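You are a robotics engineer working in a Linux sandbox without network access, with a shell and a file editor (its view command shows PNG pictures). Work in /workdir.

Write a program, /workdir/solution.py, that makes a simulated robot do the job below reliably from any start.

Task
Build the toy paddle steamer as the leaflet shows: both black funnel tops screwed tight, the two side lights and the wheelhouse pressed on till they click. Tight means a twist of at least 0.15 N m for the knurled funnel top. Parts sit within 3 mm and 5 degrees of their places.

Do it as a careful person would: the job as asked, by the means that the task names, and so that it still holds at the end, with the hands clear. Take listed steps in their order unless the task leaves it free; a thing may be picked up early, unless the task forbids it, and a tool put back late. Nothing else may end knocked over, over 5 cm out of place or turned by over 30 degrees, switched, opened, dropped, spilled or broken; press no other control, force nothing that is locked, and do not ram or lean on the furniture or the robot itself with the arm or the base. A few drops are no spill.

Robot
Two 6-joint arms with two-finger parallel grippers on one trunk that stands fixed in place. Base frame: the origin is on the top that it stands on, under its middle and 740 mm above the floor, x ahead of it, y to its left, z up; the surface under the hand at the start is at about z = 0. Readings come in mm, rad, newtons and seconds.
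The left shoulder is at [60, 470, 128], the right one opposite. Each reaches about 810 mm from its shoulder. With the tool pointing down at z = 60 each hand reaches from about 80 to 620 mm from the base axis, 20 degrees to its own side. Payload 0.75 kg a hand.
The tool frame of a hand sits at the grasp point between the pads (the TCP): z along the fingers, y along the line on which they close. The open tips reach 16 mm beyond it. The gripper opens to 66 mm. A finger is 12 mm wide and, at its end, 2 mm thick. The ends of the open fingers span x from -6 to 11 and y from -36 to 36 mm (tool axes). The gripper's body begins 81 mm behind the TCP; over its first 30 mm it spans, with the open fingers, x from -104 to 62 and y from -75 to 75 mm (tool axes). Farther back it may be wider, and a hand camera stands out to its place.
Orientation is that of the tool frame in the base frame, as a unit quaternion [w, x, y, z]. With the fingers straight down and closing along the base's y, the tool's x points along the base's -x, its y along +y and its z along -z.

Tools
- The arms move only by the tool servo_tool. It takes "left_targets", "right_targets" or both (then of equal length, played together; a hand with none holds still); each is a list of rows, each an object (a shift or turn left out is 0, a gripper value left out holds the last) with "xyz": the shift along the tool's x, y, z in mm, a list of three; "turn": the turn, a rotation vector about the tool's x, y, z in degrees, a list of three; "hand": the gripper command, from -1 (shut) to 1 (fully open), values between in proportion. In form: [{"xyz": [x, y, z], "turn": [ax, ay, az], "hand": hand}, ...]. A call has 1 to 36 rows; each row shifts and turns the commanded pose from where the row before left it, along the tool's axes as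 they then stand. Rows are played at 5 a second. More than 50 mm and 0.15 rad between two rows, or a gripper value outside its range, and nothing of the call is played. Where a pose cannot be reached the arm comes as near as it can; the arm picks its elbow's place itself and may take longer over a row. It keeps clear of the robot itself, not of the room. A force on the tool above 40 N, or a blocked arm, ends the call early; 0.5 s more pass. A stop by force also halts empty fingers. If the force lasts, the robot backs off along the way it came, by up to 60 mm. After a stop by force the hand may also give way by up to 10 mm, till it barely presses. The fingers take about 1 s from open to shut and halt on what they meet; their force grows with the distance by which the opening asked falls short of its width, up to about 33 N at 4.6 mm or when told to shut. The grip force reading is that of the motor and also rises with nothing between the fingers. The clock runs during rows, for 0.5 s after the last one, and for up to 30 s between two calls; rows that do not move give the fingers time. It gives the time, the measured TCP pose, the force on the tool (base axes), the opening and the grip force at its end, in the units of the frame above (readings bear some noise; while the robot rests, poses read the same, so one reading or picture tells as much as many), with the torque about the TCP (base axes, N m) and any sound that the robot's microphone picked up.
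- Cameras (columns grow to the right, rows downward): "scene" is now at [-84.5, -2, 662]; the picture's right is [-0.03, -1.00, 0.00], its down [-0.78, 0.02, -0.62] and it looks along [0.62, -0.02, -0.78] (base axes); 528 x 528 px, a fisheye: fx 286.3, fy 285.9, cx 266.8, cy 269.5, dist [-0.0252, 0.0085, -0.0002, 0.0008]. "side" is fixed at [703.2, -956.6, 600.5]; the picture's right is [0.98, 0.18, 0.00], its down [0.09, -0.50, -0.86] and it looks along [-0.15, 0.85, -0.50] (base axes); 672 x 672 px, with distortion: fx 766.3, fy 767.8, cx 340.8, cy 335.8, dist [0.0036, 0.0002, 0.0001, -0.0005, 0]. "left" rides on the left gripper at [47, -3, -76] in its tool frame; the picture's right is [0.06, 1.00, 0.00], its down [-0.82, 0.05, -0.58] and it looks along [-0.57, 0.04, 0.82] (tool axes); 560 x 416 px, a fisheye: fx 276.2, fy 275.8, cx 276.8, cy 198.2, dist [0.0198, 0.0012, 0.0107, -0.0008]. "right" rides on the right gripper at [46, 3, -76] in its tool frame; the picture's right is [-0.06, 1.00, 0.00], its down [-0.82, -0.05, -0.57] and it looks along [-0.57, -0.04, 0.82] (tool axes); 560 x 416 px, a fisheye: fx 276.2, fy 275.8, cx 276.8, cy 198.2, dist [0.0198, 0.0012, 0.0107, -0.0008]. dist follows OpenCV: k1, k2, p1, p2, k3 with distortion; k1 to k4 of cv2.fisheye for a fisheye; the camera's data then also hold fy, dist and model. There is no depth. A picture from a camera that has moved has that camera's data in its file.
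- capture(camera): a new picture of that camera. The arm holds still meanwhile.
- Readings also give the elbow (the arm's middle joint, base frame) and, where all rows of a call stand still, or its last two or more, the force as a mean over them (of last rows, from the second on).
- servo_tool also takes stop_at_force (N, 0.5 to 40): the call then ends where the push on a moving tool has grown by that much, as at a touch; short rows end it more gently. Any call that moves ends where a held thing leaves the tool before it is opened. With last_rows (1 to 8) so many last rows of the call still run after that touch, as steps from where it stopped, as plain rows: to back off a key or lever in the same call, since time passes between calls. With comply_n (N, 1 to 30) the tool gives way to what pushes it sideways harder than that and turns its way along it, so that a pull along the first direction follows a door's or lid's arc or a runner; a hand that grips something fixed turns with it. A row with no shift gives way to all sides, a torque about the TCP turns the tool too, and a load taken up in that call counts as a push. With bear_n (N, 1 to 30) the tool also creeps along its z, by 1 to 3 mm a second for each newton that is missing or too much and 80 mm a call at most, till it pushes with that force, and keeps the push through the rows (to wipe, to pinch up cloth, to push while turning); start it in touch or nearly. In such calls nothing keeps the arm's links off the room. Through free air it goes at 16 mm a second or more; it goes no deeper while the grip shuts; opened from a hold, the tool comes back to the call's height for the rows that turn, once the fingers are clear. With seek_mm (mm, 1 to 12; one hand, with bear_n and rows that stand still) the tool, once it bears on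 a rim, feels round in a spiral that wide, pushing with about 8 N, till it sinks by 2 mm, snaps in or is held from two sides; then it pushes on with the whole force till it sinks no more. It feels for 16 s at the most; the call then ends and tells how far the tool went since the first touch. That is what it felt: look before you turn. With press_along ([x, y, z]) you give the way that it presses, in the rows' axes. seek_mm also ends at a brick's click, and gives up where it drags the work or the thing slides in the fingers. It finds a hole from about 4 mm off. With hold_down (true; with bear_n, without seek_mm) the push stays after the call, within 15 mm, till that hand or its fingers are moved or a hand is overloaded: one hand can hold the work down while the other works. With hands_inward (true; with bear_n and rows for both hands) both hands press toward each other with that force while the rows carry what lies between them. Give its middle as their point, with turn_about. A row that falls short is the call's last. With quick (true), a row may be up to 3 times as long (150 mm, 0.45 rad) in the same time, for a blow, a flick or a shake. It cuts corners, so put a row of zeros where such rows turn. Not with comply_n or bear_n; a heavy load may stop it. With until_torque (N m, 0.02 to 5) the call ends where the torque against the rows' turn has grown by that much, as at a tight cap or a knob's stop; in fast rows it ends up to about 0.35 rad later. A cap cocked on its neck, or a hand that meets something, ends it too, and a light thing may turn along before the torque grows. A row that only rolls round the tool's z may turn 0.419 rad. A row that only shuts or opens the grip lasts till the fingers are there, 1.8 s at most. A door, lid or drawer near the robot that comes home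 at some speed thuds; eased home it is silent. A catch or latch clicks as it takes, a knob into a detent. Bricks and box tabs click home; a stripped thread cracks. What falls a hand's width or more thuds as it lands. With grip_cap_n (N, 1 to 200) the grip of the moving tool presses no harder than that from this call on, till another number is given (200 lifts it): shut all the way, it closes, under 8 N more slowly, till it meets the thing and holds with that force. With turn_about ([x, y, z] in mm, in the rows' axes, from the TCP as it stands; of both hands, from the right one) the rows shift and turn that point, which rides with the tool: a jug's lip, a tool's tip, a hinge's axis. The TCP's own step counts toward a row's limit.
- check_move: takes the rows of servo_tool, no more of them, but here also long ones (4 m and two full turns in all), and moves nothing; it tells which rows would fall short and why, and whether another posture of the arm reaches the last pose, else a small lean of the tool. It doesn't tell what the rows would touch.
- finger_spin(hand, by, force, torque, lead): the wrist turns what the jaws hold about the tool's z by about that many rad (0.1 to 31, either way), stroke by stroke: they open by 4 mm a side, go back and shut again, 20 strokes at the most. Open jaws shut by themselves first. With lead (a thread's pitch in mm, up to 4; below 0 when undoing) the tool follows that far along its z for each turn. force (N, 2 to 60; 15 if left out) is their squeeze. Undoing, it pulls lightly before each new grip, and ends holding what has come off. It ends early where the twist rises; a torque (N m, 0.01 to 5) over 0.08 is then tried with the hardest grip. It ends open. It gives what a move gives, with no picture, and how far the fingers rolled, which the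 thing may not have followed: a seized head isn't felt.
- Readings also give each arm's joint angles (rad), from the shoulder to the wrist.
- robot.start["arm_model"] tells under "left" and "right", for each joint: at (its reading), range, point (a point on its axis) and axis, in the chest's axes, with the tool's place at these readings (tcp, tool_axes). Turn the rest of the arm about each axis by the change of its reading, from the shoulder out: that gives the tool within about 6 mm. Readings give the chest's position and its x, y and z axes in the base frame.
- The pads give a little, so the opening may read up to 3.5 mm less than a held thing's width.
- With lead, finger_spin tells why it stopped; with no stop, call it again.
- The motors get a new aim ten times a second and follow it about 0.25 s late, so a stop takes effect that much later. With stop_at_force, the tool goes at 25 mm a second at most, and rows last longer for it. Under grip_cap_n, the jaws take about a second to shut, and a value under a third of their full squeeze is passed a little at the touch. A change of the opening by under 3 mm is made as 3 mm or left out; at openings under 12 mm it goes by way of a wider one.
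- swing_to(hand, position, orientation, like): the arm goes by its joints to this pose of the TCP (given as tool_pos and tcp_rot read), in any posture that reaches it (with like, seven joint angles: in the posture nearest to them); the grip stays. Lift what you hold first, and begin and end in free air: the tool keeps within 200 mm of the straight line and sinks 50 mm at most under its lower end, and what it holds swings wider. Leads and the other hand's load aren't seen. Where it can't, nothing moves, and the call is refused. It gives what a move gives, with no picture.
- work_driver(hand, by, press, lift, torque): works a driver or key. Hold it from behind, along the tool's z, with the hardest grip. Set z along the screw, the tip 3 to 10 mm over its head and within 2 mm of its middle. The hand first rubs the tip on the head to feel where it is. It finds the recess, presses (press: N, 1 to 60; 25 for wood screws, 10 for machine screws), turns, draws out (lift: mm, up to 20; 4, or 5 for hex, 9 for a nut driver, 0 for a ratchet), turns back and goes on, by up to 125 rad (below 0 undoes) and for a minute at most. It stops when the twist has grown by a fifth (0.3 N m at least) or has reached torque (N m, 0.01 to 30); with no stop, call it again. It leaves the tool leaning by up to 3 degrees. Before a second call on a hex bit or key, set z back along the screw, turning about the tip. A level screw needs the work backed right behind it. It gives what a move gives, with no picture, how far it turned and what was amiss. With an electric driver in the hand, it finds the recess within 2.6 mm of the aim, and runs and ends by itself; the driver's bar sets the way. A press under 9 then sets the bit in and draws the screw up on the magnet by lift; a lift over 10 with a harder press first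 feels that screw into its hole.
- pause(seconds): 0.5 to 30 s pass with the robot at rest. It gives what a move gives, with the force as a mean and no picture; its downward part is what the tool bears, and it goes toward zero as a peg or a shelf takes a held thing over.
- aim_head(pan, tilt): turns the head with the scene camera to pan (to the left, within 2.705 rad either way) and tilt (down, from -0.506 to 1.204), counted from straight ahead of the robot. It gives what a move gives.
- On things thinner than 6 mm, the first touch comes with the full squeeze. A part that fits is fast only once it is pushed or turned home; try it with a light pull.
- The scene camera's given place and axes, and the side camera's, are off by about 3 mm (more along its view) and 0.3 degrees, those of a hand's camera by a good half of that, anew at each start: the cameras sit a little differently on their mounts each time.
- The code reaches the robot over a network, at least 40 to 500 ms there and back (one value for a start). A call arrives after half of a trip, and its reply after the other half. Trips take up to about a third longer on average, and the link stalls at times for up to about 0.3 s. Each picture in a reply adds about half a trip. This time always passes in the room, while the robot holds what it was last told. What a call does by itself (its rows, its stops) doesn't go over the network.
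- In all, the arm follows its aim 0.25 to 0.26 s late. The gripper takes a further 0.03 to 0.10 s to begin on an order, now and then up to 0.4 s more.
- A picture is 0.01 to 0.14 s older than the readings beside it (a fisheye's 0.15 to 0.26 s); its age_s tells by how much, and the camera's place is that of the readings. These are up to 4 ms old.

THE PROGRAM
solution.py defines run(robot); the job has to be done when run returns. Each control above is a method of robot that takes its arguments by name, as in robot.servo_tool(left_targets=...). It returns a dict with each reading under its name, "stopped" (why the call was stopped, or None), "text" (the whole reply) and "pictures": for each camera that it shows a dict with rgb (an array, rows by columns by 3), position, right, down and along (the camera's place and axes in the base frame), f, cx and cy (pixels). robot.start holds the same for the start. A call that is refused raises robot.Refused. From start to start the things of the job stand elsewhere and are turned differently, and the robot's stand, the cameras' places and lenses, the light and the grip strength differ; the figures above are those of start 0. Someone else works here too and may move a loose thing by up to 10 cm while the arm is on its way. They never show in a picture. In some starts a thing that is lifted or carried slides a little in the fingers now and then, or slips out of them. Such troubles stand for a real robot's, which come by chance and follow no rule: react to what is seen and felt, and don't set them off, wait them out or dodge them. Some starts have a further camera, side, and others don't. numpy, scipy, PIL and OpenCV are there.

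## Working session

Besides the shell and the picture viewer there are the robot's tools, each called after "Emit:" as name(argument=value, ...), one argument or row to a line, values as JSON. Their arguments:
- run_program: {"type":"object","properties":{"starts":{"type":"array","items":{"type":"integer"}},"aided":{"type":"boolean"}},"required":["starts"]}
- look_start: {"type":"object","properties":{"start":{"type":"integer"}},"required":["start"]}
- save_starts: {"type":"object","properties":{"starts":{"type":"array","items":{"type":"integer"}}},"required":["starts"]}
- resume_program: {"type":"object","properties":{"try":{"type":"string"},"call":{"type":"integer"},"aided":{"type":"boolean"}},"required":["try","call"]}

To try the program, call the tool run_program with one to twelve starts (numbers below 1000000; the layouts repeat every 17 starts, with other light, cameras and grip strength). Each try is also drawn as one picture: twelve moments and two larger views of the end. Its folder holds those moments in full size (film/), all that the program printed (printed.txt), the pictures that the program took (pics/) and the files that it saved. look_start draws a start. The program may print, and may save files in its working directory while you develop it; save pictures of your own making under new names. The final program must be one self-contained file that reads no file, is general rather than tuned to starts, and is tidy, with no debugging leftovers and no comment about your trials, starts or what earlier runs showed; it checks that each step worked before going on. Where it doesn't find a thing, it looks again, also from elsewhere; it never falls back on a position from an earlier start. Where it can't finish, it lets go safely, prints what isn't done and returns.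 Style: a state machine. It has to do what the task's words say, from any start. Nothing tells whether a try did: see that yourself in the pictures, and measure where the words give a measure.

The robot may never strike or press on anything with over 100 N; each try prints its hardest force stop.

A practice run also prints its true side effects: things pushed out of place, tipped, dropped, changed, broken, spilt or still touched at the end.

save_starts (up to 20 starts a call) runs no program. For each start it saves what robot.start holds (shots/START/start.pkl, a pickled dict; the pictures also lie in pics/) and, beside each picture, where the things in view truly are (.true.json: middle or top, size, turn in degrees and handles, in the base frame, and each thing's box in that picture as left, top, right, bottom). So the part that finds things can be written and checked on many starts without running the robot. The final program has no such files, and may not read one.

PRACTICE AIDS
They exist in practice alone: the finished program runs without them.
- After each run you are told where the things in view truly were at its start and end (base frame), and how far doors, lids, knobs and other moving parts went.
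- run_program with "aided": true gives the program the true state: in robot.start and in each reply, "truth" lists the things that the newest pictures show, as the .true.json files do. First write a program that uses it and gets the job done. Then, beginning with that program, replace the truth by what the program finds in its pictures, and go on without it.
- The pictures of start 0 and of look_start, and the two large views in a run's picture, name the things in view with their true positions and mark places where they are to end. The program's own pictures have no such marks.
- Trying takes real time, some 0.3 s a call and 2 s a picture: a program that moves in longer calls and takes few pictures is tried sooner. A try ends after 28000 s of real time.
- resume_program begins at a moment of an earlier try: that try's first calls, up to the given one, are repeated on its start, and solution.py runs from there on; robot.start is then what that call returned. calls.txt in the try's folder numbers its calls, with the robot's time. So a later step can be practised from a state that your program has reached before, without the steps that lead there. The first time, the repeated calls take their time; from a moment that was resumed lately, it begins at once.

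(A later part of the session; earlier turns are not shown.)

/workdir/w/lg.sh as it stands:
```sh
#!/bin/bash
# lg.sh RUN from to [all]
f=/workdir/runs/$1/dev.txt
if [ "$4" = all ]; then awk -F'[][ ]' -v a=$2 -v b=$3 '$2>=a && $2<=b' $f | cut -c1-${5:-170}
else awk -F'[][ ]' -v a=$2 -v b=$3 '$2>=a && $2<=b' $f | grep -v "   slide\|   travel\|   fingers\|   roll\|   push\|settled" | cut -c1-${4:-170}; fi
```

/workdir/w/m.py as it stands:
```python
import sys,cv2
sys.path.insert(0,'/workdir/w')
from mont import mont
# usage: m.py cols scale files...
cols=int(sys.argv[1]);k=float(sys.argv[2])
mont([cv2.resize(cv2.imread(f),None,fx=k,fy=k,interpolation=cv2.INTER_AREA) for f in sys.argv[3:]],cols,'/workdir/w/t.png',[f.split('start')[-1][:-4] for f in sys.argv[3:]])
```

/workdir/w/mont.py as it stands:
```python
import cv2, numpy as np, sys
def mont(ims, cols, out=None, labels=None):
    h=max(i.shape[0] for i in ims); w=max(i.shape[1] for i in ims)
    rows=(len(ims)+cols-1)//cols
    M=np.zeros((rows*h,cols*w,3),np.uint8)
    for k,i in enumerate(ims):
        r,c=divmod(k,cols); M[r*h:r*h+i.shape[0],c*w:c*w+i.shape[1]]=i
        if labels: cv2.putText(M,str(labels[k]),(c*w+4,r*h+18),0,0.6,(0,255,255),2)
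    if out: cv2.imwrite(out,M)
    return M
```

```bash
cd /workdir; w/lg.sh 021_start18 0 597 900 | grep -i "afttop\|aft top\|foretop\|fore top" | sed -E 's/ (hull|deck|roof|cabin|paddlew|boiler|bigtray|smalltr|mast|captain|sailor|wheelho|liferin|redligh|greenli|aftfunn|forefun):[0-9.]+!?//g' | cut -c1-130 | awk '/!|\+|\]$|TAKE|plan|INSPECT|FLIP/' | head -50; cd w; python m.py 3 0.5 ../runs/021_start18/v11[56].jpg ../runs/021_start18/v140.jpg ../runs/021_start21/v03[345].jpg
```

```text
[68 143]   look v020 left afttop:0.84 +['aft top', 'red light', 'wheelhouse']
[71 148]   look v021 left afttop:0.80 foretop:0.94 +['fore top', 'mast']
[74 152]   look v022 left foretop:0.42! afttop:0.80 +['aft funnel', 'fore funnel']
[305 482]   look v065 left foretop:0.25!
[475 706]   look v091 left foretop:0.29!
[478 710]   look v092 left foretop:0.36! afttop:0.51!
[522 773]   look v099 left foretop:0.45!
[547 802] CHOOSE aft top try 0.0 h -119.5 [388.4  37.5 100.7]
[547 802] TOW aft top try 1.0 h -119.5 [388.4  37.5 100.7]
[550 809]   look v104 left foretop:0.03! afttop:0.72 -['fore top']
[562 826]   look v105 left foretop:0.78 +['fore top']
[562 826] CHOOSE aft top try 0.0 h -119.4 [364.4 -24.7  82.5]
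[562 826] TOW aft top try 1.0 h -119.4 [364.4 -24.7  82.5]
[579 860] CHOOSE aft top try 0.0 h -119.4 [343.1  94.4  88.6]
[579 860] TOW aft top try 1.0 h -119.4 [343.1  94.4  88.6]
[579 860] INSPECT aft top try 1.0 h -119.4 [343.1  94.4  88.6]
[582 868]   look v108 left afttop:0.05! -['aft top']
[582 868] CHOOSE aft top try 1.0 h -119.4 [343.1  94.4  88.6]
[588 874]   look v110 left afttop:0.73 +['aft top']
[588 874] INSPECT aft top try 2.0 h -119.5 [343.1  94.4  88.6]
[591 878] CHOOSE aft top try 2.0 h -119.5 [343.2  94.3  88.6]
[591 878] INSPECT aft top try 3.0 h -119.5 [343.2  94.3  88.6]
[594 882]   look v112 left afttop:0.28!
[594 882] CHOOSE aft top try 3.0 h -119.5 [343.3  94.3  88.6]
```

View /workdir/w/t.png

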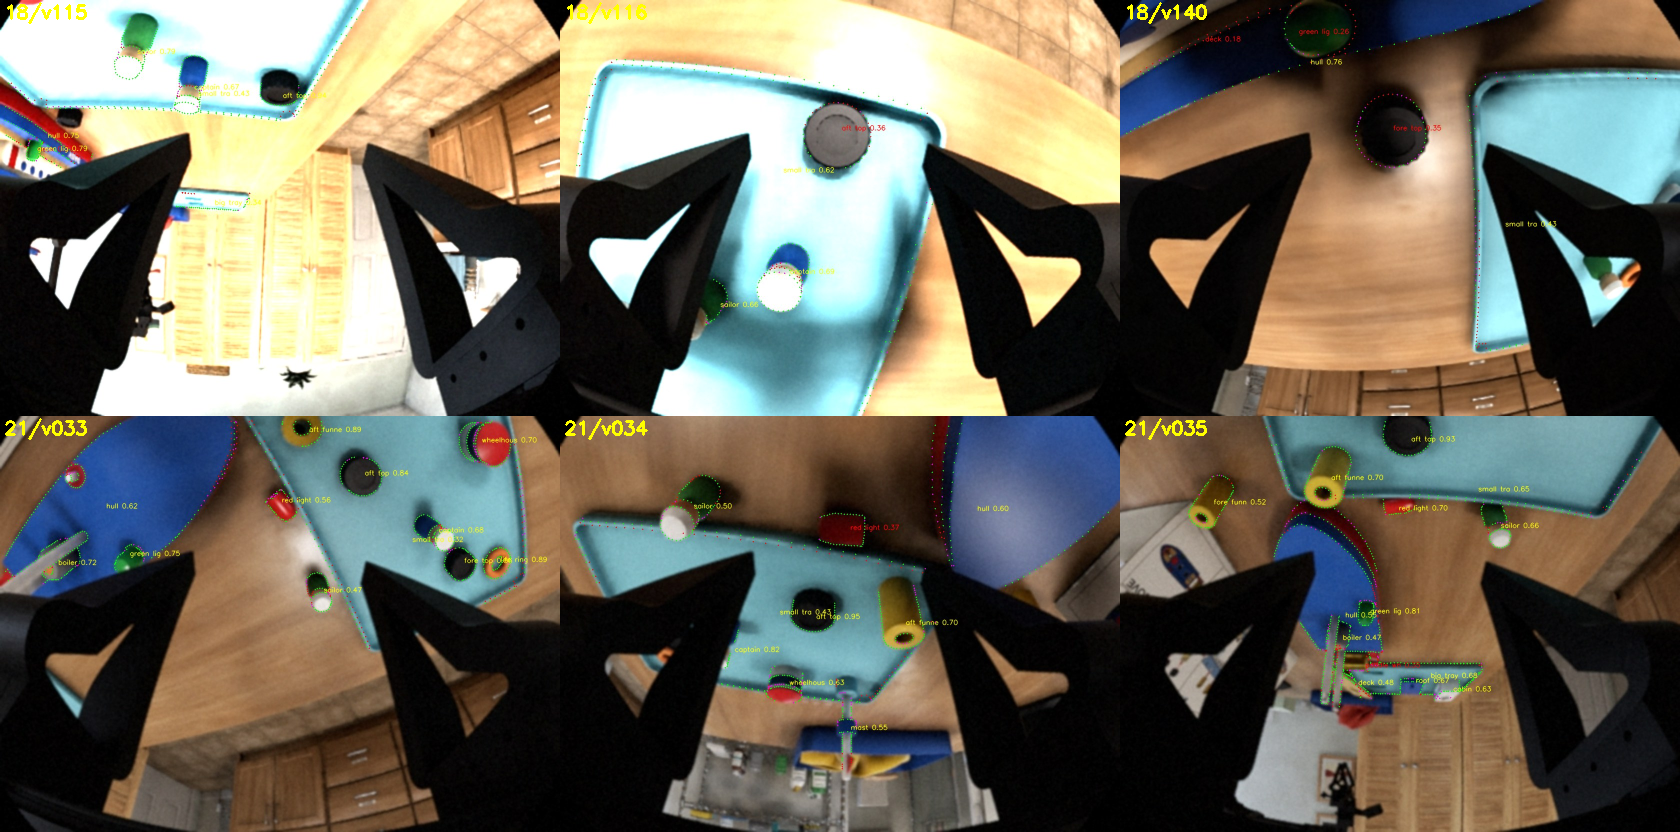

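```bash
cd /workdir; cat src/b_colour.py src/d_edges.py; cat w/t21.py
```

```text
# ---------------------------------------------------------------------------
# Colours and pictures
# ---------------------------------------------------------------------------

(ANY, HOLE, UNSEEN, WOOD, TEAL, BLUE, RED, YELLOW, TAN, GREEN, ORANGE,
 WHITE, GREY, PALE, STEEL, BLACK, SKIN) = range(17)

# For each paint: hue and its leeway (degrees), saturation range, brightness range.
PAINTS = {
    WOOD: (28, 5, 0.30, 0.70, 0.15, 0.85),
    TEAL: (189, 7, 0.20, 0.70, 0.08, 1.00),
    BLUE: (220, 7, 0.30, 1.00, 0.09, 1.00),
    RED: (1, 6, 0.45, 1.00, 0.12, 1.00),
    YELLOW: (44, 8, 0.58, 1.00, 0.15, 1.00),
    TAN: (40, 4, 0.33, 0.62, 0.45, 1.00),
    GREEN: (130, 16, 0.33, 1.00, 0.09, 1.00),
    ORANGE: (24, 5, 0.70, 1.00, 0.50, 1.00),
    WHITE: (0, 180, 0.00, 0.18, 0.35, 1.00),
    GREY: (0, 180, 0.00, 0.28, 0.10, 0.60),
    PALE: (0, 180, 0.00, 0.25, 0.15, 1.00),
    STEEL: (0, 180, 0.00, 0.35, 0.08, 1.00),
    BLACK: (0, 180, 0.00, 1.00, 0.00, 0.24),
    SKIN: (26, 8, 0.25, 0.60, 0.22, 1.00),
}
USUAL_COLOURS = {WOOD: (0.562, 0.41, 0.275), TEAL: (0.414, 0.60, 0.63)}
TABLE_DEPTH, TABLE_HALF_WIDTH = 700, 780


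def on_table(points, margin=0.0):
    x, y = points[..., 0], points[..., 1]
    return (x > margin) & (x < TABLE_DEPTH - margin) & (np.abs(y) < TABLE_HALF_WIDTH - margin)


def camera_pose(data):
    u, _, vt = np.linalg.svd(np.array([data["right"], data["down"], data["along"]], float).T)
    return pose(data["position"], u @ vt)


def paint_matches(rgb, paints, shade=1.0):
    """How well each pixel fits each of the paints, from 0 to 1; shade lets them be darker."""
    hue, saturation, value = cv2.split(cv2.cvtColor(rgb, cv2.COLOR_RGB2HSV))
    grain = 0.012 / (value + 0.01)
    hue_blur, saturation_blur = 2 + 60 * grain / (saturation + 0.05), 0.06 + grain
    match = np.zeros((SKIN + 1,) + hue.shape, np.float32)
    for paint in paints:
        middle, leeway, pale, vivid, dark, bright = PAINTS[paint]
        off = (np.maximum(180 - np.abs(np.abs(hue - middle) - 180) - leeway, 0) / hue_blur) ** 2
        off += (np.maximum(np.maximum(pale - saturation, saturation - vivid), 0) / saturation_blur) ** 2
        off += (np.maximum(shade * dark - value, 0) / (0.2 * shade * dark + 0.001)) ** 2
        if bright < 1:
            off += (np.maximum(value - bright, 0) / 0.07) ** 2
        match[paint] = np.exp(-0.5 * np.minimum(off, 30))
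    return match


class Picture:
    """One picture, with its lens and with how well each pixel matches each paint."""

    def __init__(self, data):
        self.raw = cv2.GaussianBlur(data["rgb"].astype(np.float32) / 255, (0, 0), 0.6)
        self.height, self.width = self.raw.shape[:2]
        self.focal = np.array([data["f"], data.get("fy", data["f"])])
        self.centre = np.array([data["cx"], data["cy"]])
        self.dist = np.array(data["dist"], float)
        self.read_pose = camera_pose(data)
        self.rgb = self.match = None

    def cast(self, camera, gain):
        """The gain that gives table and trays their usual colours, and its weight; wood's glare misleads."""
        u, v = grid(np.arange(4, self.width, 6), np.arange(4, self.height, 6))
        rays = self.rays(np.c_[u, v]) @ camera[:3, :3].T
        floor = camera[:3, 3] - rays * (camera[2, 3] / np.minimum(rays[:, 2:], -1e-6))
        samples = self.raw[v, u][on_table(floor, 20) & (self.raw[v, u].max(1) < 0.98)]
        weight = 0.001
        for _ in range(3 if len(samples) else 0):
            match = paint_matches(samples[None] * np.float32(gain), USUAL_COLOURS)[:, 0]
            wood, teal = (np.log(usual / (samples[match[paint] > 0.2] + 0.005)) for paint, usual in USUAL_COLOURS.items())
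            teal = teal[teal[:, 1] < np.log(gain[1]) + 0.6]
            both = np.vstack([wood, teal])
            if len(both) > 150:
                tint, weight = (teal, 1) if len(teal) > 80 else (both, 0.1)
                gain = np.exp(np.median(tint - tint[:, 1:2], 0) + np.median(both[:, 1]))
        return gain, weight

    def balance(self, gain):
        self.rgb = self.raw * np.float32(gain)
        self.match = paint_matches(self.rgb, PAINTS, 0.55)

    def bend(self, angle):
        square = angle * angle
        k = self.dist
        return angle * (1 + square * (k[0] + square * (k[1] + square * (k[2] + square * k[3]))))

    def project(self, points):
        """Pixels of points given in the camera's frame."""
        radius = np.maximum(np.hypot(points[..., 0], points[..., 1]), 1e-9)
        scale = self.bend(np.minimum(np.arctan2(radius, points[..., 2]), 1.6)) / radius
        return points[..., :2] * scale[..., None] * self.focal + self.centre

    def rays(self, pixels):
        """Unit rays through pixels, in the camera's frame."""
        flat = (np.asarray(pixels, float) - self.centre) / self.focal
        bent = np.maximum(np.linalg.norm(flat, axis=-1, keepdims=True), 1e-9)
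        angles = np.linspace(0, 1.6, 400)
        angle = np.interp(bent, self.bend(angles), angles)
        return np.concatenate([flat / bent * np.sin(angle), np.cos(angle)], -1)

    def inside(self, pixels, margin=4):
        u, v = pixels[..., 0], pixels[..., 1]
        return ((u > margin) & (v > margin) & (u < self.width - 1 - margin) & (v < self.height - 1 - margin)
                & (np.linalg.norm((pixels - self.centre) / self.focal, axis=-1) < 1.05))

    def matches(self, paint, pixels):
        u = np.clip(np.rint(pixels[..., 0]).astype(int), 0, self.width - 1)
        v = np.clip(np.rint(pixels[..., 1]).astype(int), 0, self.height - 1)
        return self.match[paint, v, u]

    def colours(self, pixels):
        pixels = pixels.astype(np.float32)
        return cv2.remap(self.rgb, pixels[..., 0], pixels[..., 1], cv2.INTER_CUBIC, borderMode=cv2.BORDER_REPLICATE)


# ---------------------------------------------------------------------------
# Edges: where a model says they are, and where the picture has them
# ---------------------------------------------------------------------------

class Outline:
    """The visible edge points of the first of the placed shapes, with the paint on either side."""

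    def __init__(self, picture, camera, placed, spacing, side=1.6):
        shape, T = placed[0]
        self.picture = picture
        eye = camera[:3, 3]
        found = [solid.edges(apply(inverse(T), eye)) for solid in shape.solids]
        rows = np.vstack([rows[seen] for rows, seen in found])
        owner = np.concatenate([np.full(seen.sum(), n) for n, (_, seen) in enumerate(found)])
        self.points, self.tangents = rows[:, :3], rows[:, 3:]
        self.move(inverse(camera) @ T)
        keep = np.flatnonzero(picture.inside(self.pixels))
        direction = heading(self.across[keep]) % np.pi // 0.8
        cells = (self.pixels[keep] // spacing) @ [4, 4000] + direction
        keep = keep[np.unique(cells, return_index=True)[1]] if spacing > 3 else keep
        pixels, across = self.pixels[keep], self.across[keep]
        probes = picture.rays(np.vstack([pixels - side * across, pixels + side * across]))
        hits = Hits(placed, eye, probes @ camera[:3, :3].T)
        depth, paint, rise, body, solid = (
            v.reshape(2, -1) for v in (hits.depth, hits.paint, hits.rise, hits.body, hits.solid))
        own = (body == 0) & (solid == owner[keep])
        distance = np.linalg.norm(self.seen_at[keep], axis=1)
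        hidden = (depth < distance - np.where(own, 12, 2.5)).any(0) | (paint == UNSEEN).any(0)
        shaded = own.all(0) & (np.abs(rise[0] - rise[1]) > 0.7) & (paint[0] > UNSEEN)
        useful = own.any(0) & ~hidden & ((paint[0] != paint[1]) | shaded) & (paint.max(0) > UNSEEN)
        cells = (pixels // spacing) @ [256, 256000] + paint.T @ [1, 16]
        chosen = np.flatnonzero(useful)[np.unique(cells[useful], return_index=True)[1]]
        self.rows = keep[chosen]
        self.points, self.tangents = self.points[self.rows], self.tangents[self.rows]
        self.paint, self.own = paint[:, chosen], body[:, chosen] == 0
        self.step = np.where(self.paint[0] == self.paint[1], np.sign(rise[1] - rise[0])[chosen], 0)
        self.move(inverse(camera) @ T)

    def __len__(self):
        return len(self.points)

    def move(self, in_camera):
        """Projects the points anew, for another pose of the shape in the camera's frame."""
        self.seen_at = apply(in_camera, self.points)
        self.pixels = self.picture.project(self.seen_at)
        run = self.picture.project(self.seen_at + 0.1 * self.tangents @ in_camera[:3, :3].T) - self.pixels
        self.across = unit(run[:, ::-1] * [1, -1])

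    def slopes(self):
        """Pixels across each edge for one mm along each axis of the camera."""
        moved = self.picture.project(self.seen_at + 0.01 * np.eye(3)[:, None])
        return ((moved - self.pixels) * self.across).sum(2).T * 100

    def agreement(self, pixels, *sides):
        """How well the paints on both sides fit, for edges at pixels (..., point, 2), at the best of some distances."""
        fit = 1.0
        for a, b in ((0, 1), (1, 0)):
            at = pixels + (a - b) * np.reshape(sides, (-1,) + (1,) * pixels.ndim) * self.across
            match = self.picture.matches(self.paint[a], at)
            unlike = 1 - self.picture.matches(self.paint[b], at)
            known = self.paint[a] > UNSEEN
            other = np.where(self.own[a] | (self.paint[a] == self.paint[b]), match, np.maximum(match, 0.4 * unlike))
            fit = fit * np.where(known, other, np.where(self.paint[a] == HOLE, 0.6 + 0.4 * unlike, unlike)).max(0)
        return fit

    def measure(self, reach):
        """Offsets of the picture's edges along the normals, how sure each is, and whether it is lit."""
        steps = np.arange(-reach - 1.5, reach + 1.6, 0.5)
        line = self.pixels + steps[:, None, None] * self.across
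        run = self.across[:, ::-1] * [0.8, -0.8]
        strip = sum(self.picture.colours(line + k * run) for k in (-1, 0, 1)) / 3
        change = strip[2:] - strip[:-2]
        strength = np.linalg.norm(change, axis=2) / np.sqrt(np.abs(strip[1:-1].max(2)) + 0.15)
        darker_hole = (self.paint[0] == HOLE) * 1.0 - (self.paint[1] == HOLE)
        wanted = np.where(np.maximum(*self.paint) == WHITE, self.step + darker_hole, self.step)
        before, middle, after = strength[:-2], strength[1:-1], strength[2:]
        peak = (middle > before) & (middle >= after) & (change[1:-1].sum(2) * wanted >= 0)
        offsets = steps[2:-2, None] + 0.25 * (before - after) / np.minimum(before - 2 * middle + after, -1e-9)
        sure = peak * middle ** 2 / (middle ** 2 + 0.06 ** 2) * self.agreement(line[2:-2], 2.0, 3.5)
        best = (sure * np.exp(-0.5 * (steps[2:-2, None] / reach) ** 2)).argmax(0)
        column = np.arange(len(self))
        sure = sure[best, column]
        lit = np.maximum(np.clip(strip.max((0, 2)) / 0.12 - 0.6, 0, 1), sure)
        return np.where(sure > 0.15, offsets[best, column], 0), np.where(sure > 0.15, sure, 0), lit
from core import *
import sys
job,v=replay(sys.argv[1],int(sys.argv[2]))
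th=job.world.things[sys.argv[3]];f=v.fits[th];o=f.outline
print(f.score,f.count,len(o))
P=v.picture
for k in range(0,len(o),max(1,len(o)//14)):
    s=1 if o.own[0][k] else -1
    row=[]
    for d in (-4,-2,2,4):
        p=o.pixels[k]+s*d*o.across[k]
        c=P.rgb[int(round(p[1])),int(round(p[0]))];h=cv2.cvtColor(c[None,None],cv2.COLOR_RGB2HSV)[0,0]
        pt=o.paint[(0 if s*d<0 else 1),k]
        row.append('%3.0f %.2f %.2f m%.1f'%(*h,P.matches(pt,p)))
    print(o.paint[:,k],'%.2f %5.2f'%(f.sure[k],f.misfit[k]),' | '.join(row))
```

```bash
cd /workdir; ls; wc -l src/*.py; ls w; ls runs | tail -30
```

```text
old
pics
runs
shots
solution.py
src
start0
w
   117 src/a_math.py
   122 src/b_colour.py
   208 src/c_shape.py
    86 src/d_edges.py
   188 src/e_parts.py
   102 src/f_belief.py
   165 src/g_arm.py
   331 src/h_see.py
    82 src/i_world.py
   232 src/j_plan.py
   127 src/k_harbour.py
   176 src/l_drive.py
   471 src/m_job.py
  2407 total
ba.py
ba1.pkl
build.py
cmp.py
core.py
dev.py
dry.py
e.py
e2.py
e3.py
e4.py
e5.py
ed.py
exlib.py
f1.txt
f2.txt
fake.py
geo.py
jd.py
kin0.py
lg.sh
m.py
maps.py
mast.py
mock.py
mont.py
par.json
plot.py
rect.py
resurvey.py
s1.py
s2.py
s3.py
s4.py
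s5.py
s6.py
s7.py
s8.py
s9.py
scene_a.png
shapes.py
side_a.png
side_b.png
side_c.png
t.png
t.py
t0x.png
t1.py
t10.py
t11.py
t12.py
t13.py
t14.py
t15.py
t16.py
t17.py
t18.py
t19.py
t2.png
t2.py
t20.py
t21.py
t22.py
t23.py
t3.py
t4.py
t5.py
t6.py
t6x.png
t7.py
t8.py
t9.py
tune.py
x1.py
x2.py
x3.py
xskip.py
014_start14
014_start15
014_start16
014_start6
014_start7
014_start8
014_start9
015_start10
015_start11
015_start14
015_start15
015_start3
015_start6
016_start10
017_start10
018_start10
019_start10
020_start10
021_start17
021_start18
021_start20
021_start21
021_start22
021_start23
021_start24
021_start25
021_start26
021_start28
021_start29
021_start30
```

```bash
cd /workdir; cat src/a_math.py src/b_colour.py src/c_shape.py src/d_edges.py
```

```text
from contextlib import suppress

import cv2
import numpy as np
from scipy.sparse import coo_matrix
from scipy.sparse.csgraph import dijkstra
from scipy.spatial import ConvexHull
from scipy.spatial.transform import Rotation


# ---------------------------------------------------------------------------
# Rigid motions (mm and rad; a pose is a 4 x 4 matrix, a twist is shift + turn)
# ---------------------------------------------------------------------------

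rad = np.radians
UP = np.array([0.0, 0.0, 1.0])


def unit(v):
    return v / np.maximum(np.linalg.norm(v, axis=-1, keepdims=True), 1e-12)


def norm(v):
    return float(np.linalg.norm(v))


def wrap(angle):
    return (angle + np.pi) % (2 * np.pi) - np.pi


def heading(v):
    return np.arctan2(v[..., 1], v[..., 0])


def between(a, b):
    """The angle between unit vectors."""
    return np.arccos(np.clip((a * b).sum(-1), -1, 1))


def rot(vector):
    return Rotation.from_rotvec(np.reshape(vector, (-1, 3))).as_matrix().reshape(np.shape(vector) + (3,))


def rotvec(matrix):
    return Rotation.from_matrix(matrix).as_rotvec()


def pose(place=(0, 0, 0), axes=None):
    place = np.asarray(place, float)
    T = np.zeros(place.shape[:-1] + (4, 4))
    T[..., :3, :3] = np.eye(3) if axes is None else axes
    T[..., :3, 3] = place
    T[..., 3, 3] = 1
    return T


def turn(axis, angle):
    """The pose (or poses) turned about axis 0, 1 or 2."""
    T = pose(np.zeros(np.shape(angle) + (3,)))
    i, j = (axis + 1) % 3, (axis + 2) % 3
    T[..., i, i] = T[..., j, j] = np.cos(angle)
    T[..., j, i], T[..., i, j] = np.sin(angle), -np.sin(angle)
    return T


def inverse(T):
    axes = np.swapaxes(T[..., :3, :3], -1, -2)
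    return pose(-(axes @ T[..., :3, 3:])[..., 0], axes)


def apply(T, points):
    return np.asarray(points, float) @ np.swapaxes(T[..., :3, :3], -1, -2) + (
        T[:3, 3] if T.ndim == 2 else T[..., None, :3, 3])


def raised(T, height):
    return pose(np.multiply.outer(height, UP)) @ T


def backed(T, distance):
    """A tool pose drawn back along its fingers."""
    return T @ pose(np.multiply.outer(distance, -UP))


def nudged(T, twist):
    """T shifted, and turned about its own origin, in its parent's axes."""
    return pose(T[:3, 3] + twist[..., :3], rot(twist[..., 3:]) @ T[:3, :3])


def difference(A, B):
    """The twist that nudges B into A."""
    return np.r_[A[:3, 3] - B[:3, 3], rotvec(A[:3, :3] @ B[:3, :3].T)]


def twist_map(origin, axes=np.eye(3)):
    """Takes a twist about origin, given in axes, to one about the base origin."""
    M = np.zeros((6, 6))
    M[:3, :3] = M[3:, 3:] = axes
    M[:3, 3:] = np.cross(origin, axes.T).T
    return M


def aligned(T, axis, direction):
    """T turned the short way until one of its axes has the direction."""
    swing = unit(np.cross(T[:3, axis], direction)) * between(T[:3, axis], direction)
    return nudged(T, np.r_[0, 0, 0, swing])


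def spread(length, spacing):
    """Evenly spaced fractions of a length."""
    count = max(1, int(length / spacing + 0.37))
    return (np.arange(count) + 0.5) / count


def grid(*values):
    """All combinations of the values, as one flat array for each."""
    return [v.ravel() for v in np.meshgrid(*values, indexing="ij")]


# ---------------------------------------------------------------------------
# Colours and pictures
# ---------------------------------------------------------------------------

(ANY, HOLE, UNSEEN, WOOD, TEAL, BLUE, RED, YELLOW, TAN, GREEN, ORANGE,
 WHITE, GREY, PALE, STEEL, BLACK, SKIN) = range(17)

# For each paint: hue and its leeway (degrees), saturation range, brightness range.
PAINTS = {
    WOOD: (28, 5, 0.30, 0.70, 0.15, 0.85),
    TEAL: (189, 7, 0.20, 0.70, 0.08, 1.00),
    BLUE: (220, 7, 0.30, 1.00, 0.09, 1.00),
    RED: (1, 6, 0.45, 1.00, 0.12, 1.00),
    YELLOW: (44, 8, 0.58, 1.00, 0.15, 1.00),
    TAN: (40, 4, 0.33, 0.62, 0.45, 1.00),
    GREEN: (130, 16, 0.33, 1.00, 0.09, 1.00),
    ORANGE: (24, 5, 0.70, 1.00, 0.50, 1.00),
    WHITE: (0, 180, 0.00, 0.18, 0.35, 1.00),
    GREY: (0, 180, 0.00, 0.28, 0.10, 0.60),
    PALE: (0, 180, 0.00, 0.25, 0.15, 1.00),
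    STEEL: (0, 180, 0.00, 0.35, 0.08, 1.00),
    BLACK: (0, 180, 0.00, 1.00, 0.00, 0.24),
    SKIN: (26, 8, 0.25, 0.60, 0.22, 1.00),
}
USUAL_COLOURS = {WOOD: (0.562, 0.41, 0.275), TEAL: (0.414, 0.60, 0.63)}
TABLE_DEPTH, TABLE_HALF_WIDTH = 700, 780


def on_table(points, margin=0.0):
    x, y = points[..., 0], points[..., 1]
    return (x > margin) & (x < TABLE_DEPTH - margin) & (np.abs(y) < TABLE_HALF_WIDTH - margin)


def camera_pose(data):
    u, _, vt = np.linalg.svd(np.array([data["right"], data["down"], data["along"]], float).T)
    return pose(data["position"], u @ vt)


def paint_matches(rgb, paints, shade=1.0):
    """How well each pixel fits each of the paints, from 0 to 1; shade lets them be darker."""
    hue, saturation, value = cv2.split(cv2.cvtColor(rgb, cv2.COLOR_RGB2HSV))
    grain = 0.012 / (value + 0.01)
    hue_blur, saturation_blur = 2 + 60 * grain / (saturation + 0.05), 0.06 + grain
    match = np.zeros((SKIN + 1,) + hue.shape, np.float32)
    for paint in paints:
        middle, leeway, pale, vivid, dark, bright = PAINTS[paint]
        off = (np.maximum(180 - np.abs(np.abs(hue - middle) - 180) - leeway, 0) / hue_blur) ** 2
        off += (np.maximum(np.maximum(pale - saturation, saturation - vivid), 0) / saturation_blur) ** 2
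        off += (np.maximum(shade * dark - value, 0) / (0.2 * shade * dark + 0.001)) ** 2
        if bright < 1:
            off += (np.maximum(value - bright, 0) / 0.07) ** 2
        match[paint] = np.exp(-0.5 * np.minimum(off, 30))
    return match


class Picture:
    """One picture, with its lens and with how well each pixel matches each paint."""

    def __init__(self, data):
        self.raw = cv2.GaussianBlur(data["rgb"].astype(np.float32) / 255, (0, 0), 0.6)
        self.height, self.width = self.raw.shape[:2]
        self.focal = np.array([data["f"], data.get("fy", data["f"])])
        self.centre = np.array([data["cx"], data["cy"]])
        self.dist = np.array(data["dist"], float)
        self.read_pose = camera_pose(data)
        self.rgb = self.match = None

    def cast(self, camera, gain):
        """The gain that gives table and trays their usual colours, and its weight; wood's glare misleads."""
        u, v = grid(np.arange(4, self.width, 6), np.arange(4, self.height, 6))
        rays = self.rays(np.c_[u, v]) @ camera[:3, :3].T
        floor = camera[:3, 3] - rays * (camera[2, 3] / np.minimum(rays[:, 2:], -1e-6))
        samples = self.raw[v, u][on_table(floor, 20) & (self.raw[v, u].max(1) < 0.98)]
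        weight = 0.001
        for _ in range(3 if len(samples) else 0):
            match = paint_matches(samples[None] * np.float32(gain), USUAL_COLOURS)[:, 0]
            wood, teal = (np.log(usual / (samples[match[paint] > 0.2] + 0.005)) for paint, usual in USUAL_COLOURS.items())
            teal = teal[teal[:, 1] < np.log(gain[1]) + 0.6]
            both = np.vstack([wood, teal])
            if len(both) > 150:
                tint, weight = (teal, 1) if len(teal) > 80 else (both, 0.1)
                gain = np.exp(np.median(tint - tint[:, 1:2], 0) + np.median(both[:, 1]))
        return gain, weight

    def balance(self, gain):
        self.rgb = self.raw * np.float32(gain)
        self.match = paint_matches(self.rgb, PAINTS, 0.55)

    def bend(self, angle):
        square = angle * angle
        k = self.dist
        return angle * (1 + square * (k[0] + square * (k[1] + square * (k[2] + square * k[3]))))

    def project(self, points):
        """Pixels of points given in the camera's frame."""
        radius = np.maximum(np.hypot(points[..., 0], points[..., 1]), 1e-9)
        scale = self.bend(np.minimum(np.arctan2(radius, points[..., 2]), 1.6)) / radius
        return points[..., :2] * scale[..., None] * self.focal + self.centre

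    def rays(self, pixels):
        """Unit rays through pixels, in the camera's frame."""
        flat = (np.asarray(pixels, float) - self.centre) / self.focal
        bent = np.maximum(np.linalg.norm(flat, axis=-1, keepdims=True), 1e-9)
        angles = np.linspace(0, 1.6, 400)
        angle = np.interp(bent, self.bend(angles), angles)
        return np.concatenate([flat / bent * np.sin(angle), np.cos(angle)], -1)

    def inside(self, pixels, margin=4):
        u, v = pixels[..., 0], pixels[..., 1]
        return ((u > margin) & (v > margin) & (u < self.width - 1 - margin) & (v < self.height - 1 - margin)
                & (np.linalg.norm((pixels - self.centre) / self.focal, axis=-1) < 1.05))

    def matches(self, paint, pixels):
        u = np.clip(np.rint(pixels[..., 0]).astype(int), 0, self.width - 1)
        v = np.clip(np.rint(pixels[..., 1]).astype(int), 0, self.height - 1)
        return self.match[paint, v, u]

    def colours(self, pixels):
        pixels = pixels.astype(np.float32)
        return cv2.remap(self.rgb, pixels[..., 0], pixels[..., 1], cv2.INTER_CUBIC, borderMode=cv2.BORDER_REPLICATE)


# ---------------------------------------------------------------------------
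# Solids: what a ray meets, which edges a camera can see, how near a point is
# ---------------------------------------------------------------------------

def circle(x, y, z, radius, spacing=2.0):
    """Points, tangents and outward directions round a level circle."""
    count = int(np.clip(2 * np.pi * radius / spacing, 12, 48))
    a = np.arange(count) * 2 * np.pi / count
    out = np.c_[np.cos(a), np.sin(a), np.zeros(count)]
    return out * radius + [x, y, z], np.cross(UP, out), out


def edge_rows(points, tangent, face_a, face_b, crease):
    """One row for each edge point; a crease also shows with both faces in view."""
    columns = [np.broadcast_to(v, points.shape) for v in (points, tangent, face_a, face_b)]
    return np.hstack(columns + [np.full((len(points), 1), float(crease))])


def facing_edges(rows, eye):
    sight = eye - rows[:, :3]
    a = (sight * rows[:, 6:9]).sum(1) > 0
    b = (sight * rows[:, 9:12]).sum(1) > 0
    return (a != b) | (a & b & (rows[:, 12] > 0))


class Block:
    """A convex solid; spots (x, y, radius, paint) are holes or marks on its top."""

    def __init__(self, corners, paint, spots=(), spacing=4.0, margin=0.0):
        self.corners = corners = np.array(corners, float)
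        self.paint, self.spots = paint, spots
        skin = ConvexHull(corners)
        planes = np.unique(skin.equations.round(6) + 0.0, axis=0)
        self.normals, self.offsets = planes[:, :3], margin - planes[:, 3]
        self.centre = (corners.min(0) + corners.max(0)) / 2
        self.radius = np.linalg.norm(corners - self.centre, axis=1).max() + 2 * margin
        rows = []
        for facet, others in enumerate(skin.neighbors):
            for k, other in enumerate(others):
                a, b = skin.equations[[facet, other], :3]
                if other > facet and a @ b < 0.99999:
                    start, end = corners[np.delete(skin.simplices[facet], k)]
                    points = start + np.outer(spread(norm(end - start), spacing), end - start)
                    rows.append(edge_rows(points, unit(end - start), a, b, max(a[2], b[2]) > 0.99))
        for x, y, radius, _ in spots:
            rows.append(edge_rows(*circle(x, y, corners[:, 2].max(), radius)[:2], UP, UP, True))
        self.rows = np.vstack(rows)

    def edges(self, eye):
        return self.rows[:, :6], facing_edges(self.rows, eye)

    def distance(self, points):
        return (points @ self.normals.T - self.offsets).max(1)

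    def meet(self, eye, rays):
        slope = rays @ self.normals.T
        depth = (self.offsets - self.normals @ eye) / np.where(slope == 0, 1e-12, slope)
        entering = np.where(slope < 0, depth, -np.inf)
        near, rise = entering.max(1), self.normals[entering.argmax(1), 2]
        far = np.where(slope >= 0, depth, np.inf).min(1)
        paint = np.full(len(rays), self.paint)
        where = eye[:2] + near[:, None] * rays[:, :2]
        for x, y, radius, spot in self.spots:
            paint[(np.hypot(where[:, 0] - x, where[:, 1] - y) < radius) & (rise > 0.99)] = spot
        return np.where((near < far) & (near > 0), near, np.inf), paint, rise


class Lathe:
    """An upright solid of revolution; its profile lists (radius, z, paint) from below."""

    def __init__(self, profile, x=0.0, y=0.0, spacing=2.0):
        self.axis = np.array([x, y, 0.0])
        table = np.array(profile, float)
        self.start, self.end = table[:-1, :2], table[1:, :2]
        self.paints = table[1:, 2].astype(int)
        self.run = unit(self.end - self.start)
        self.length = np.linalg.norm(self.end - self.start, axis=1)
        self.normal = np.c_[self.run[:, 1], -self.run[:, 0]]
        self.low, self.high = table[:, 1].min(), table[:, 1].max()
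        self.width = table[:, 0].max()
        self.centre = np.array([x, y, (self.low + self.high) / 2])
        self.radius = np.hypot(self.width, (self.high - self.low) / 2)
        rows = []
        for i in range(1, len(self.start)):
            points, tangents, out = circle(x, y, self.start[i, 1], self.start[i, 0], spacing)
            a, b = (out * n[0] + UP * n[1] for n in self.normal[i - 1:i + 1])
            sharp = self.normal[i - 1] @ self.normal[i] < 0.3
            rows.append(edge_rows(points, tangents, a, b, sharp or self.paints[i - 1] != self.paints[i]))
        self.rows = np.vstack(rows)
        walls = [(i, s) for i in np.flatnonzero(self.normal[:, 0] > 0.2) for s in spread(self.length[i], spacing)]
        self.wall = np.array([i for i, _ in walls])
        self.wall_points = np.array([self.start[i] + s * (self.end[i] - self.start[i]) for i, s in walls])

    def edges(self, eye):
        local = eye - self.axis
        (r, z), (a, b) = self.wall_points.T, self.normal[self.wall].T
        cosine = (a * r - b * (local[2] - z)) / (a * max(norm(local[:2]), 1e-6))
        found, seen = [self.rows[:, :6]], [facing_edges(self.rows, eye)]
        for side in (-1, 1):
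            angle = heading(local) + side * np.arccos(np.clip(cosine, -1, 1))
            out = np.c_[np.cos(angle), np.sin(angle), np.zeros(len(r))]
            run = self.run[self.wall]
            found.append(np.hstack([self.axis + out * r[:, None] + np.outer(z, UP),
                                    out * run[:, :1] + UP * run[:, 1:]]))
            seen.append(np.abs(cosine) < 0.95)
        return np.vstack(found), np.concatenate(seen)

    def distance(self, points):
        out = np.hypot(points[:, 0] - self.axis[0], points[:, 1] - self.axis[1]) - self.width
        over = np.maximum(points[:, 2] - self.high, self.low - points[:, 2])
        return np.where((out > 0) & (over > 0), np.hypot(out, over), np.maximum(out, over))

    def meet(self, eye, rays):
        o = eye - self.axis
        a, b = self.normal.T
        level = (self.normal * self.start).sum(1) - b * o[2]
        dz = rays[:, 2:]
        qa = a * a * (rays[:, :2] ** 2).sum(1, keepdims=True) - (b * dz) ** 2
        qb = a * a * (rays[:, :2] @ o[:2])[:, None] + level * b * dz
        square = qb * qb - qa * (a * a * (o[:2] @ o[:2]) - level ** 2)
        root = np.sqrt(np.where(np.abs(a) < 1e-6, 0, np.where(square < 0, np.nan, square)))
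        qa = np.where(qa == 0, 1e-12, qa)
        depth = np.stack([(-qb - root) / qa, (-qb + root) / qa])
        dr = np.hypot(o[0] + depth * rays[:, :1], o[1] + depth * rays[:, 1:2]) - self.start[:, 0]
        dh = o[2] + depth * dz - self.start[:, 1]
        along = dr * self.run[:, 0] + dh * self.run[:, 1]
        good = (along >= 0) & (along <= self.length) & (np.abs(dr * a + dh * b) < 0.01) & (depth > 0)
        depth = np.where(good, depth, np.inf).min(0)
        face = depth.argmin(1)
        return depth.min(1), self.paints[face], b[face]


class Shape:
    """Solids that move together, with a ball that holds them all."""

    def __init__(self, *solids):
        self.solids = solids
        self.points = np.vstack([solid.rows[:, :3] for solid in solids])
        self.low, self.high = self.points.min(0), self.points.max(0)
        self.centre = (self.low + self.high) / 2
        self.radius = np.linalg.norm(self.points - self.centre, axis=1).max() + 4


def prism(outline, low, high, paint, *spots, **options):
    return Block([(x, y, z) for x, y in outline for z in (low, high)], paint, spots, **options)


def box(xs, ys, zs, paint, **options):
    return prism([(x, y) for x in xs for y in ys], *zs, paint, **options)


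def rod(radius, low, high, paint, x=0.0, y=0.0, spacing=2.0):
    return Lathe([(0, low, paint), (radius, low, paint), (radius, high, paint), (0, high, paint)], x, y, spacing)


def mirrored(half):
    return [(x, side * y) for x, y in half for side in (-1, 1)]


def rounded(back, front, width, radius):
    arc = [(radius * (1 - np.cos(a)), width - radius * (1 - np.sin(a))) for a in np.linspace(0, np.pi / 2, 4)]
    return mirrored([(back + x, y) for x, y in arc] + [(front - x, y) for x, y in arc])


class Hits:
    """What each ray from the eye meets first: the table or one of the (shape, pose) pairs."""

    def __init__(self, placed, eye, rays):
        depth = -eye[2] / np.minimum(rays[:, 2], -1e-9)
        table = on_table(eye + depth[:, None] * rays)
        self.depth = np.where(table, depth, np.inf)
        self.paint = np.where(table, WOOD, ANY)
        self.rise = table * 1.0
        self.body = np.full(len(rays), -1)
        self.solid = np.full(len(rays), -1)
        for index, (shape, T) in enumerate(placed):
            local_eye, local_rays = (eye - T[:3, 3]) @ T[:3, :3], rays @ T[:3, :3]
            for number, solid in enumerate(shape.solids if self.near(shape, local_eye, local_rays).size else ()):
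                near = self.near(solid, local_eye, local_rays)
                if near.size:
                    depth, paint, rise = solid.meet(local_eye, local_rays[near])
                    first = depth < self.depth[near]
                    hit = near[first]
                    self.depth[hit], self.paint[hit], self.rise[hit] = depth[first], paint[first], rise[first] * T[2, 2]
                    self.body[hit], self.solid[hit] = index, number

    @staticmethod
    def near(ball, eye, rays):
        offset = ball.centre - eye
        return np.flatnonzero(offset @ offset - np.maximum(rays @ offset, 0) ** 2 < ball.radius ** 2 + 1)


def gaps(placed, centres, radii, most=30.0):
    """How far each ball is from the nearest of the (shape, pose) pairs, up to a most."""
    points = centres.reshape(-1, 3)
    radii = np.broadcast_to(radii, centres.shape[:-1]).ravel()
    gap = np.full(len(points), most)
    for shape, T in placed:
        offset = points - apply(T, shape.centre)
        near = np.flatnonzero(np.einsum("ij,ij->i", offset, offset) < (shape.radius + radii + most) ** 2)
        local = (points[near] - T[:3, 3]) @ T[:3, :3]
        close = np.maximum(shape.low - local, local - shape.high).max(1) < radii[near] + most
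        near, local = near[close], local[close]
        for solid in shape.solids if near.size else ():
            gap[near] = np.minimum(gap[near], solid.distance(local) - radii[near])
    return gap.reshape(centres.shape[:-1])


# ---------------------------------------------------------------------------
# Edges: where a model says they are, and where the picture has them
# ---------------------------------------------------------------------------

class Outline:
    """The visible edge points of the first of the placed shapes, with the paint on either side."""

    def __init__(self, picture, camera, placed, spacing, side=1.6):
        shape, T = placed[0]
        self.picture = picture
        eye = camera[:3, 3]
        found = [solid.edges(apply(inverse(T), eye)) for solid in shape.solids]
        rows = np.vstack([rows[seen] for rows, seen in found])
        owner = np.concatenate([np.full(seen.sum(), n) for n, (_, seen) in enumerate(found)])
        self.points, self.tangents = rows[:, :3], rows[:, 3:]
        self.move(inverse(camera) @ T)
        keep = np.flatnonzero(picture.inside(self.pixels))
        direction = heading(self.across[keep]) % np.pi // 0.8
        cells = (self.pixels[keep] // spacing) @ [4, 4000] + direction
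        keep = keep[np.unique(cells, return_index=True)[1]] if spacing > 3 else keep
        pixels, across = self.pixels[keep], self.across[keep]
        probes = picture.rays(np.vstack([pixels - side * across, pixels + side * across]))
        hits = Hits(placed, eye, probes @ camera[:3, :3].T)
        depth, paint, rise, body, solid = (
            v.reshape(2, -1) for v in (hits.depth, hits.paint, hits.rise, hits.body, hits.solid))
        own = (body == 0) & (solid == owner[keep])
        distance = np.linalg.norm(self.seen_at[keep], axis=1)
        hidden = (depth < distance - np.where(own, 12, 2.5)).any(0) | (paint == UNSEEN).any(0)
        shaded = own.all(0) & (np.abs(rise[0] - rise[1]) > 0.7) & (paint[0] > UNSEEN)
        useful = own.any(0) & ~hidden & ((paint[0] != paint[1]) | shaded) & (paint.max(0) > UNSEEN)
        cells = (pixels // spacing) @ [256, 256000] + paint.T @ [1, 16]
        chosen = np.flatnonzero(useful)[np.unique(cells[useful], return_index=True)[1]]
        self.rows = keep[chosen]
        self.points, self.tangents = self.points[self.rows], self.tangents[self.rows]
        self.paint, self.own = paint[:, chosen], body[:, chosen] == 0
        self.step = np.where(self.paint[0] == self.paint[1], np.sign(rise[1] - rise[0])[chosen], 0)
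        self.move(inverse(camera) @ T)

    def __len__(self):
        return len(self.points)

    def move(self, in_camera):
        """Projects the points anew, for another pose of the shape in the camera's frame."""
        self.seen_at = apply(in_camera, self.points)
        self.pixels = self.picture.project(self.seen_at)
        run = self.picture.project(self.seen_at + 0.1 * self.tangents @ in_camera[:3, :3].T) - self.pixels
        self.across = unit(run[:, ::-1] * [1, -1])

    def slopes(self):
        """Pixels across each edge for one mm along each axis of the camera."""
        moved = self.picture.project(self.seen_at + 0.01 * np.eye(3)[:, None])
        return ((moved - self.pixels) * self.across).sum(2).T * 100

    def agreement(self, pixels, *sides):
        """How well the paints on both sides fit, for edges at pixels (..., point, 2), at the best of some distances."""
        fit = 1.0
        for a, b in ((0, 1), (1, 0)):
            at = pixels + (a - b) * np.reshape(sides, (-1,) + (1,) * pixels.ndim) * self.across
            match = self.picture.matches(self.paint[a], at)
            unlike = 1 - self.picture.matches(self.paint[b], at)
            known = self.paint[a] > UNSEEN
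            other = np.where(self.own[a] | (self.paint[a] == self.paint[b]), match, np.maximum(match, 0.4 * unlike))
            fit = fit * np.where(known, other, np.where(self.paint[a] == HOLE, 0.6 + 0.4 * unlike, unlike)).max(0)
        return fit

    def measure(self, reach):
        """Offsets of the picture's edges along the normals, how sure each is, and whether it is lit."""
        steps = np.arange(-reach - 1.5, reach + 1.6, 0.5)
        line = self.pixels + steps[:, None, None] * self.across
        run = self.across[:, ::-1] * [0.8, -0.8]
        strip = sum(self.picture.colours(line + k * run) for k in (-1, 0, 1)) / 3
        change = strip[2:] - strip[:-2]
        strength = np.linalg.norm(change, axis=2) / np.sqrt(np.abs(strip[1:-1].max(2)) + 0.15)
        darker_hole = (self.paint[0] == HOLE) * 1.0 - (self.paint[1] == HOLE)
        wanted = np.where(np.maximum(*self.paint) == WHITE, self.step + darker_hole, self.step)
        before, middle, after = strength[:-2], strength[1:-1], strength[2:]
        peak = (middle > before) & (middle >= after) & (change[1:-1].sum(2) * wanted >= 0)
        offsets = steps[2:-2, None] + 0.25 * (before - after) / np.minimum(before - 2 * middle + after, -1e-9)
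        sure = peak * middle ** 2 / (middle ** 2 + 0.06 ** 2) * self.agreement(line[2:-2], 2.0, 3.5)
        best = (sure * np.exp(-0.5 * (steps[2:-2, None] / reach) ** 2)).argmax(0)
        column = np.arange(len(self))
        sure = sure[best, column]
        lit = np.maximum(np.clip(strip.max((0, 2)) / 0.12 - 0.6, 0, 1), sure)
        return np.where(sure > 0.15, offsets[best, column], 0), np.where(sure > 0.15, sure, 0), lit
```

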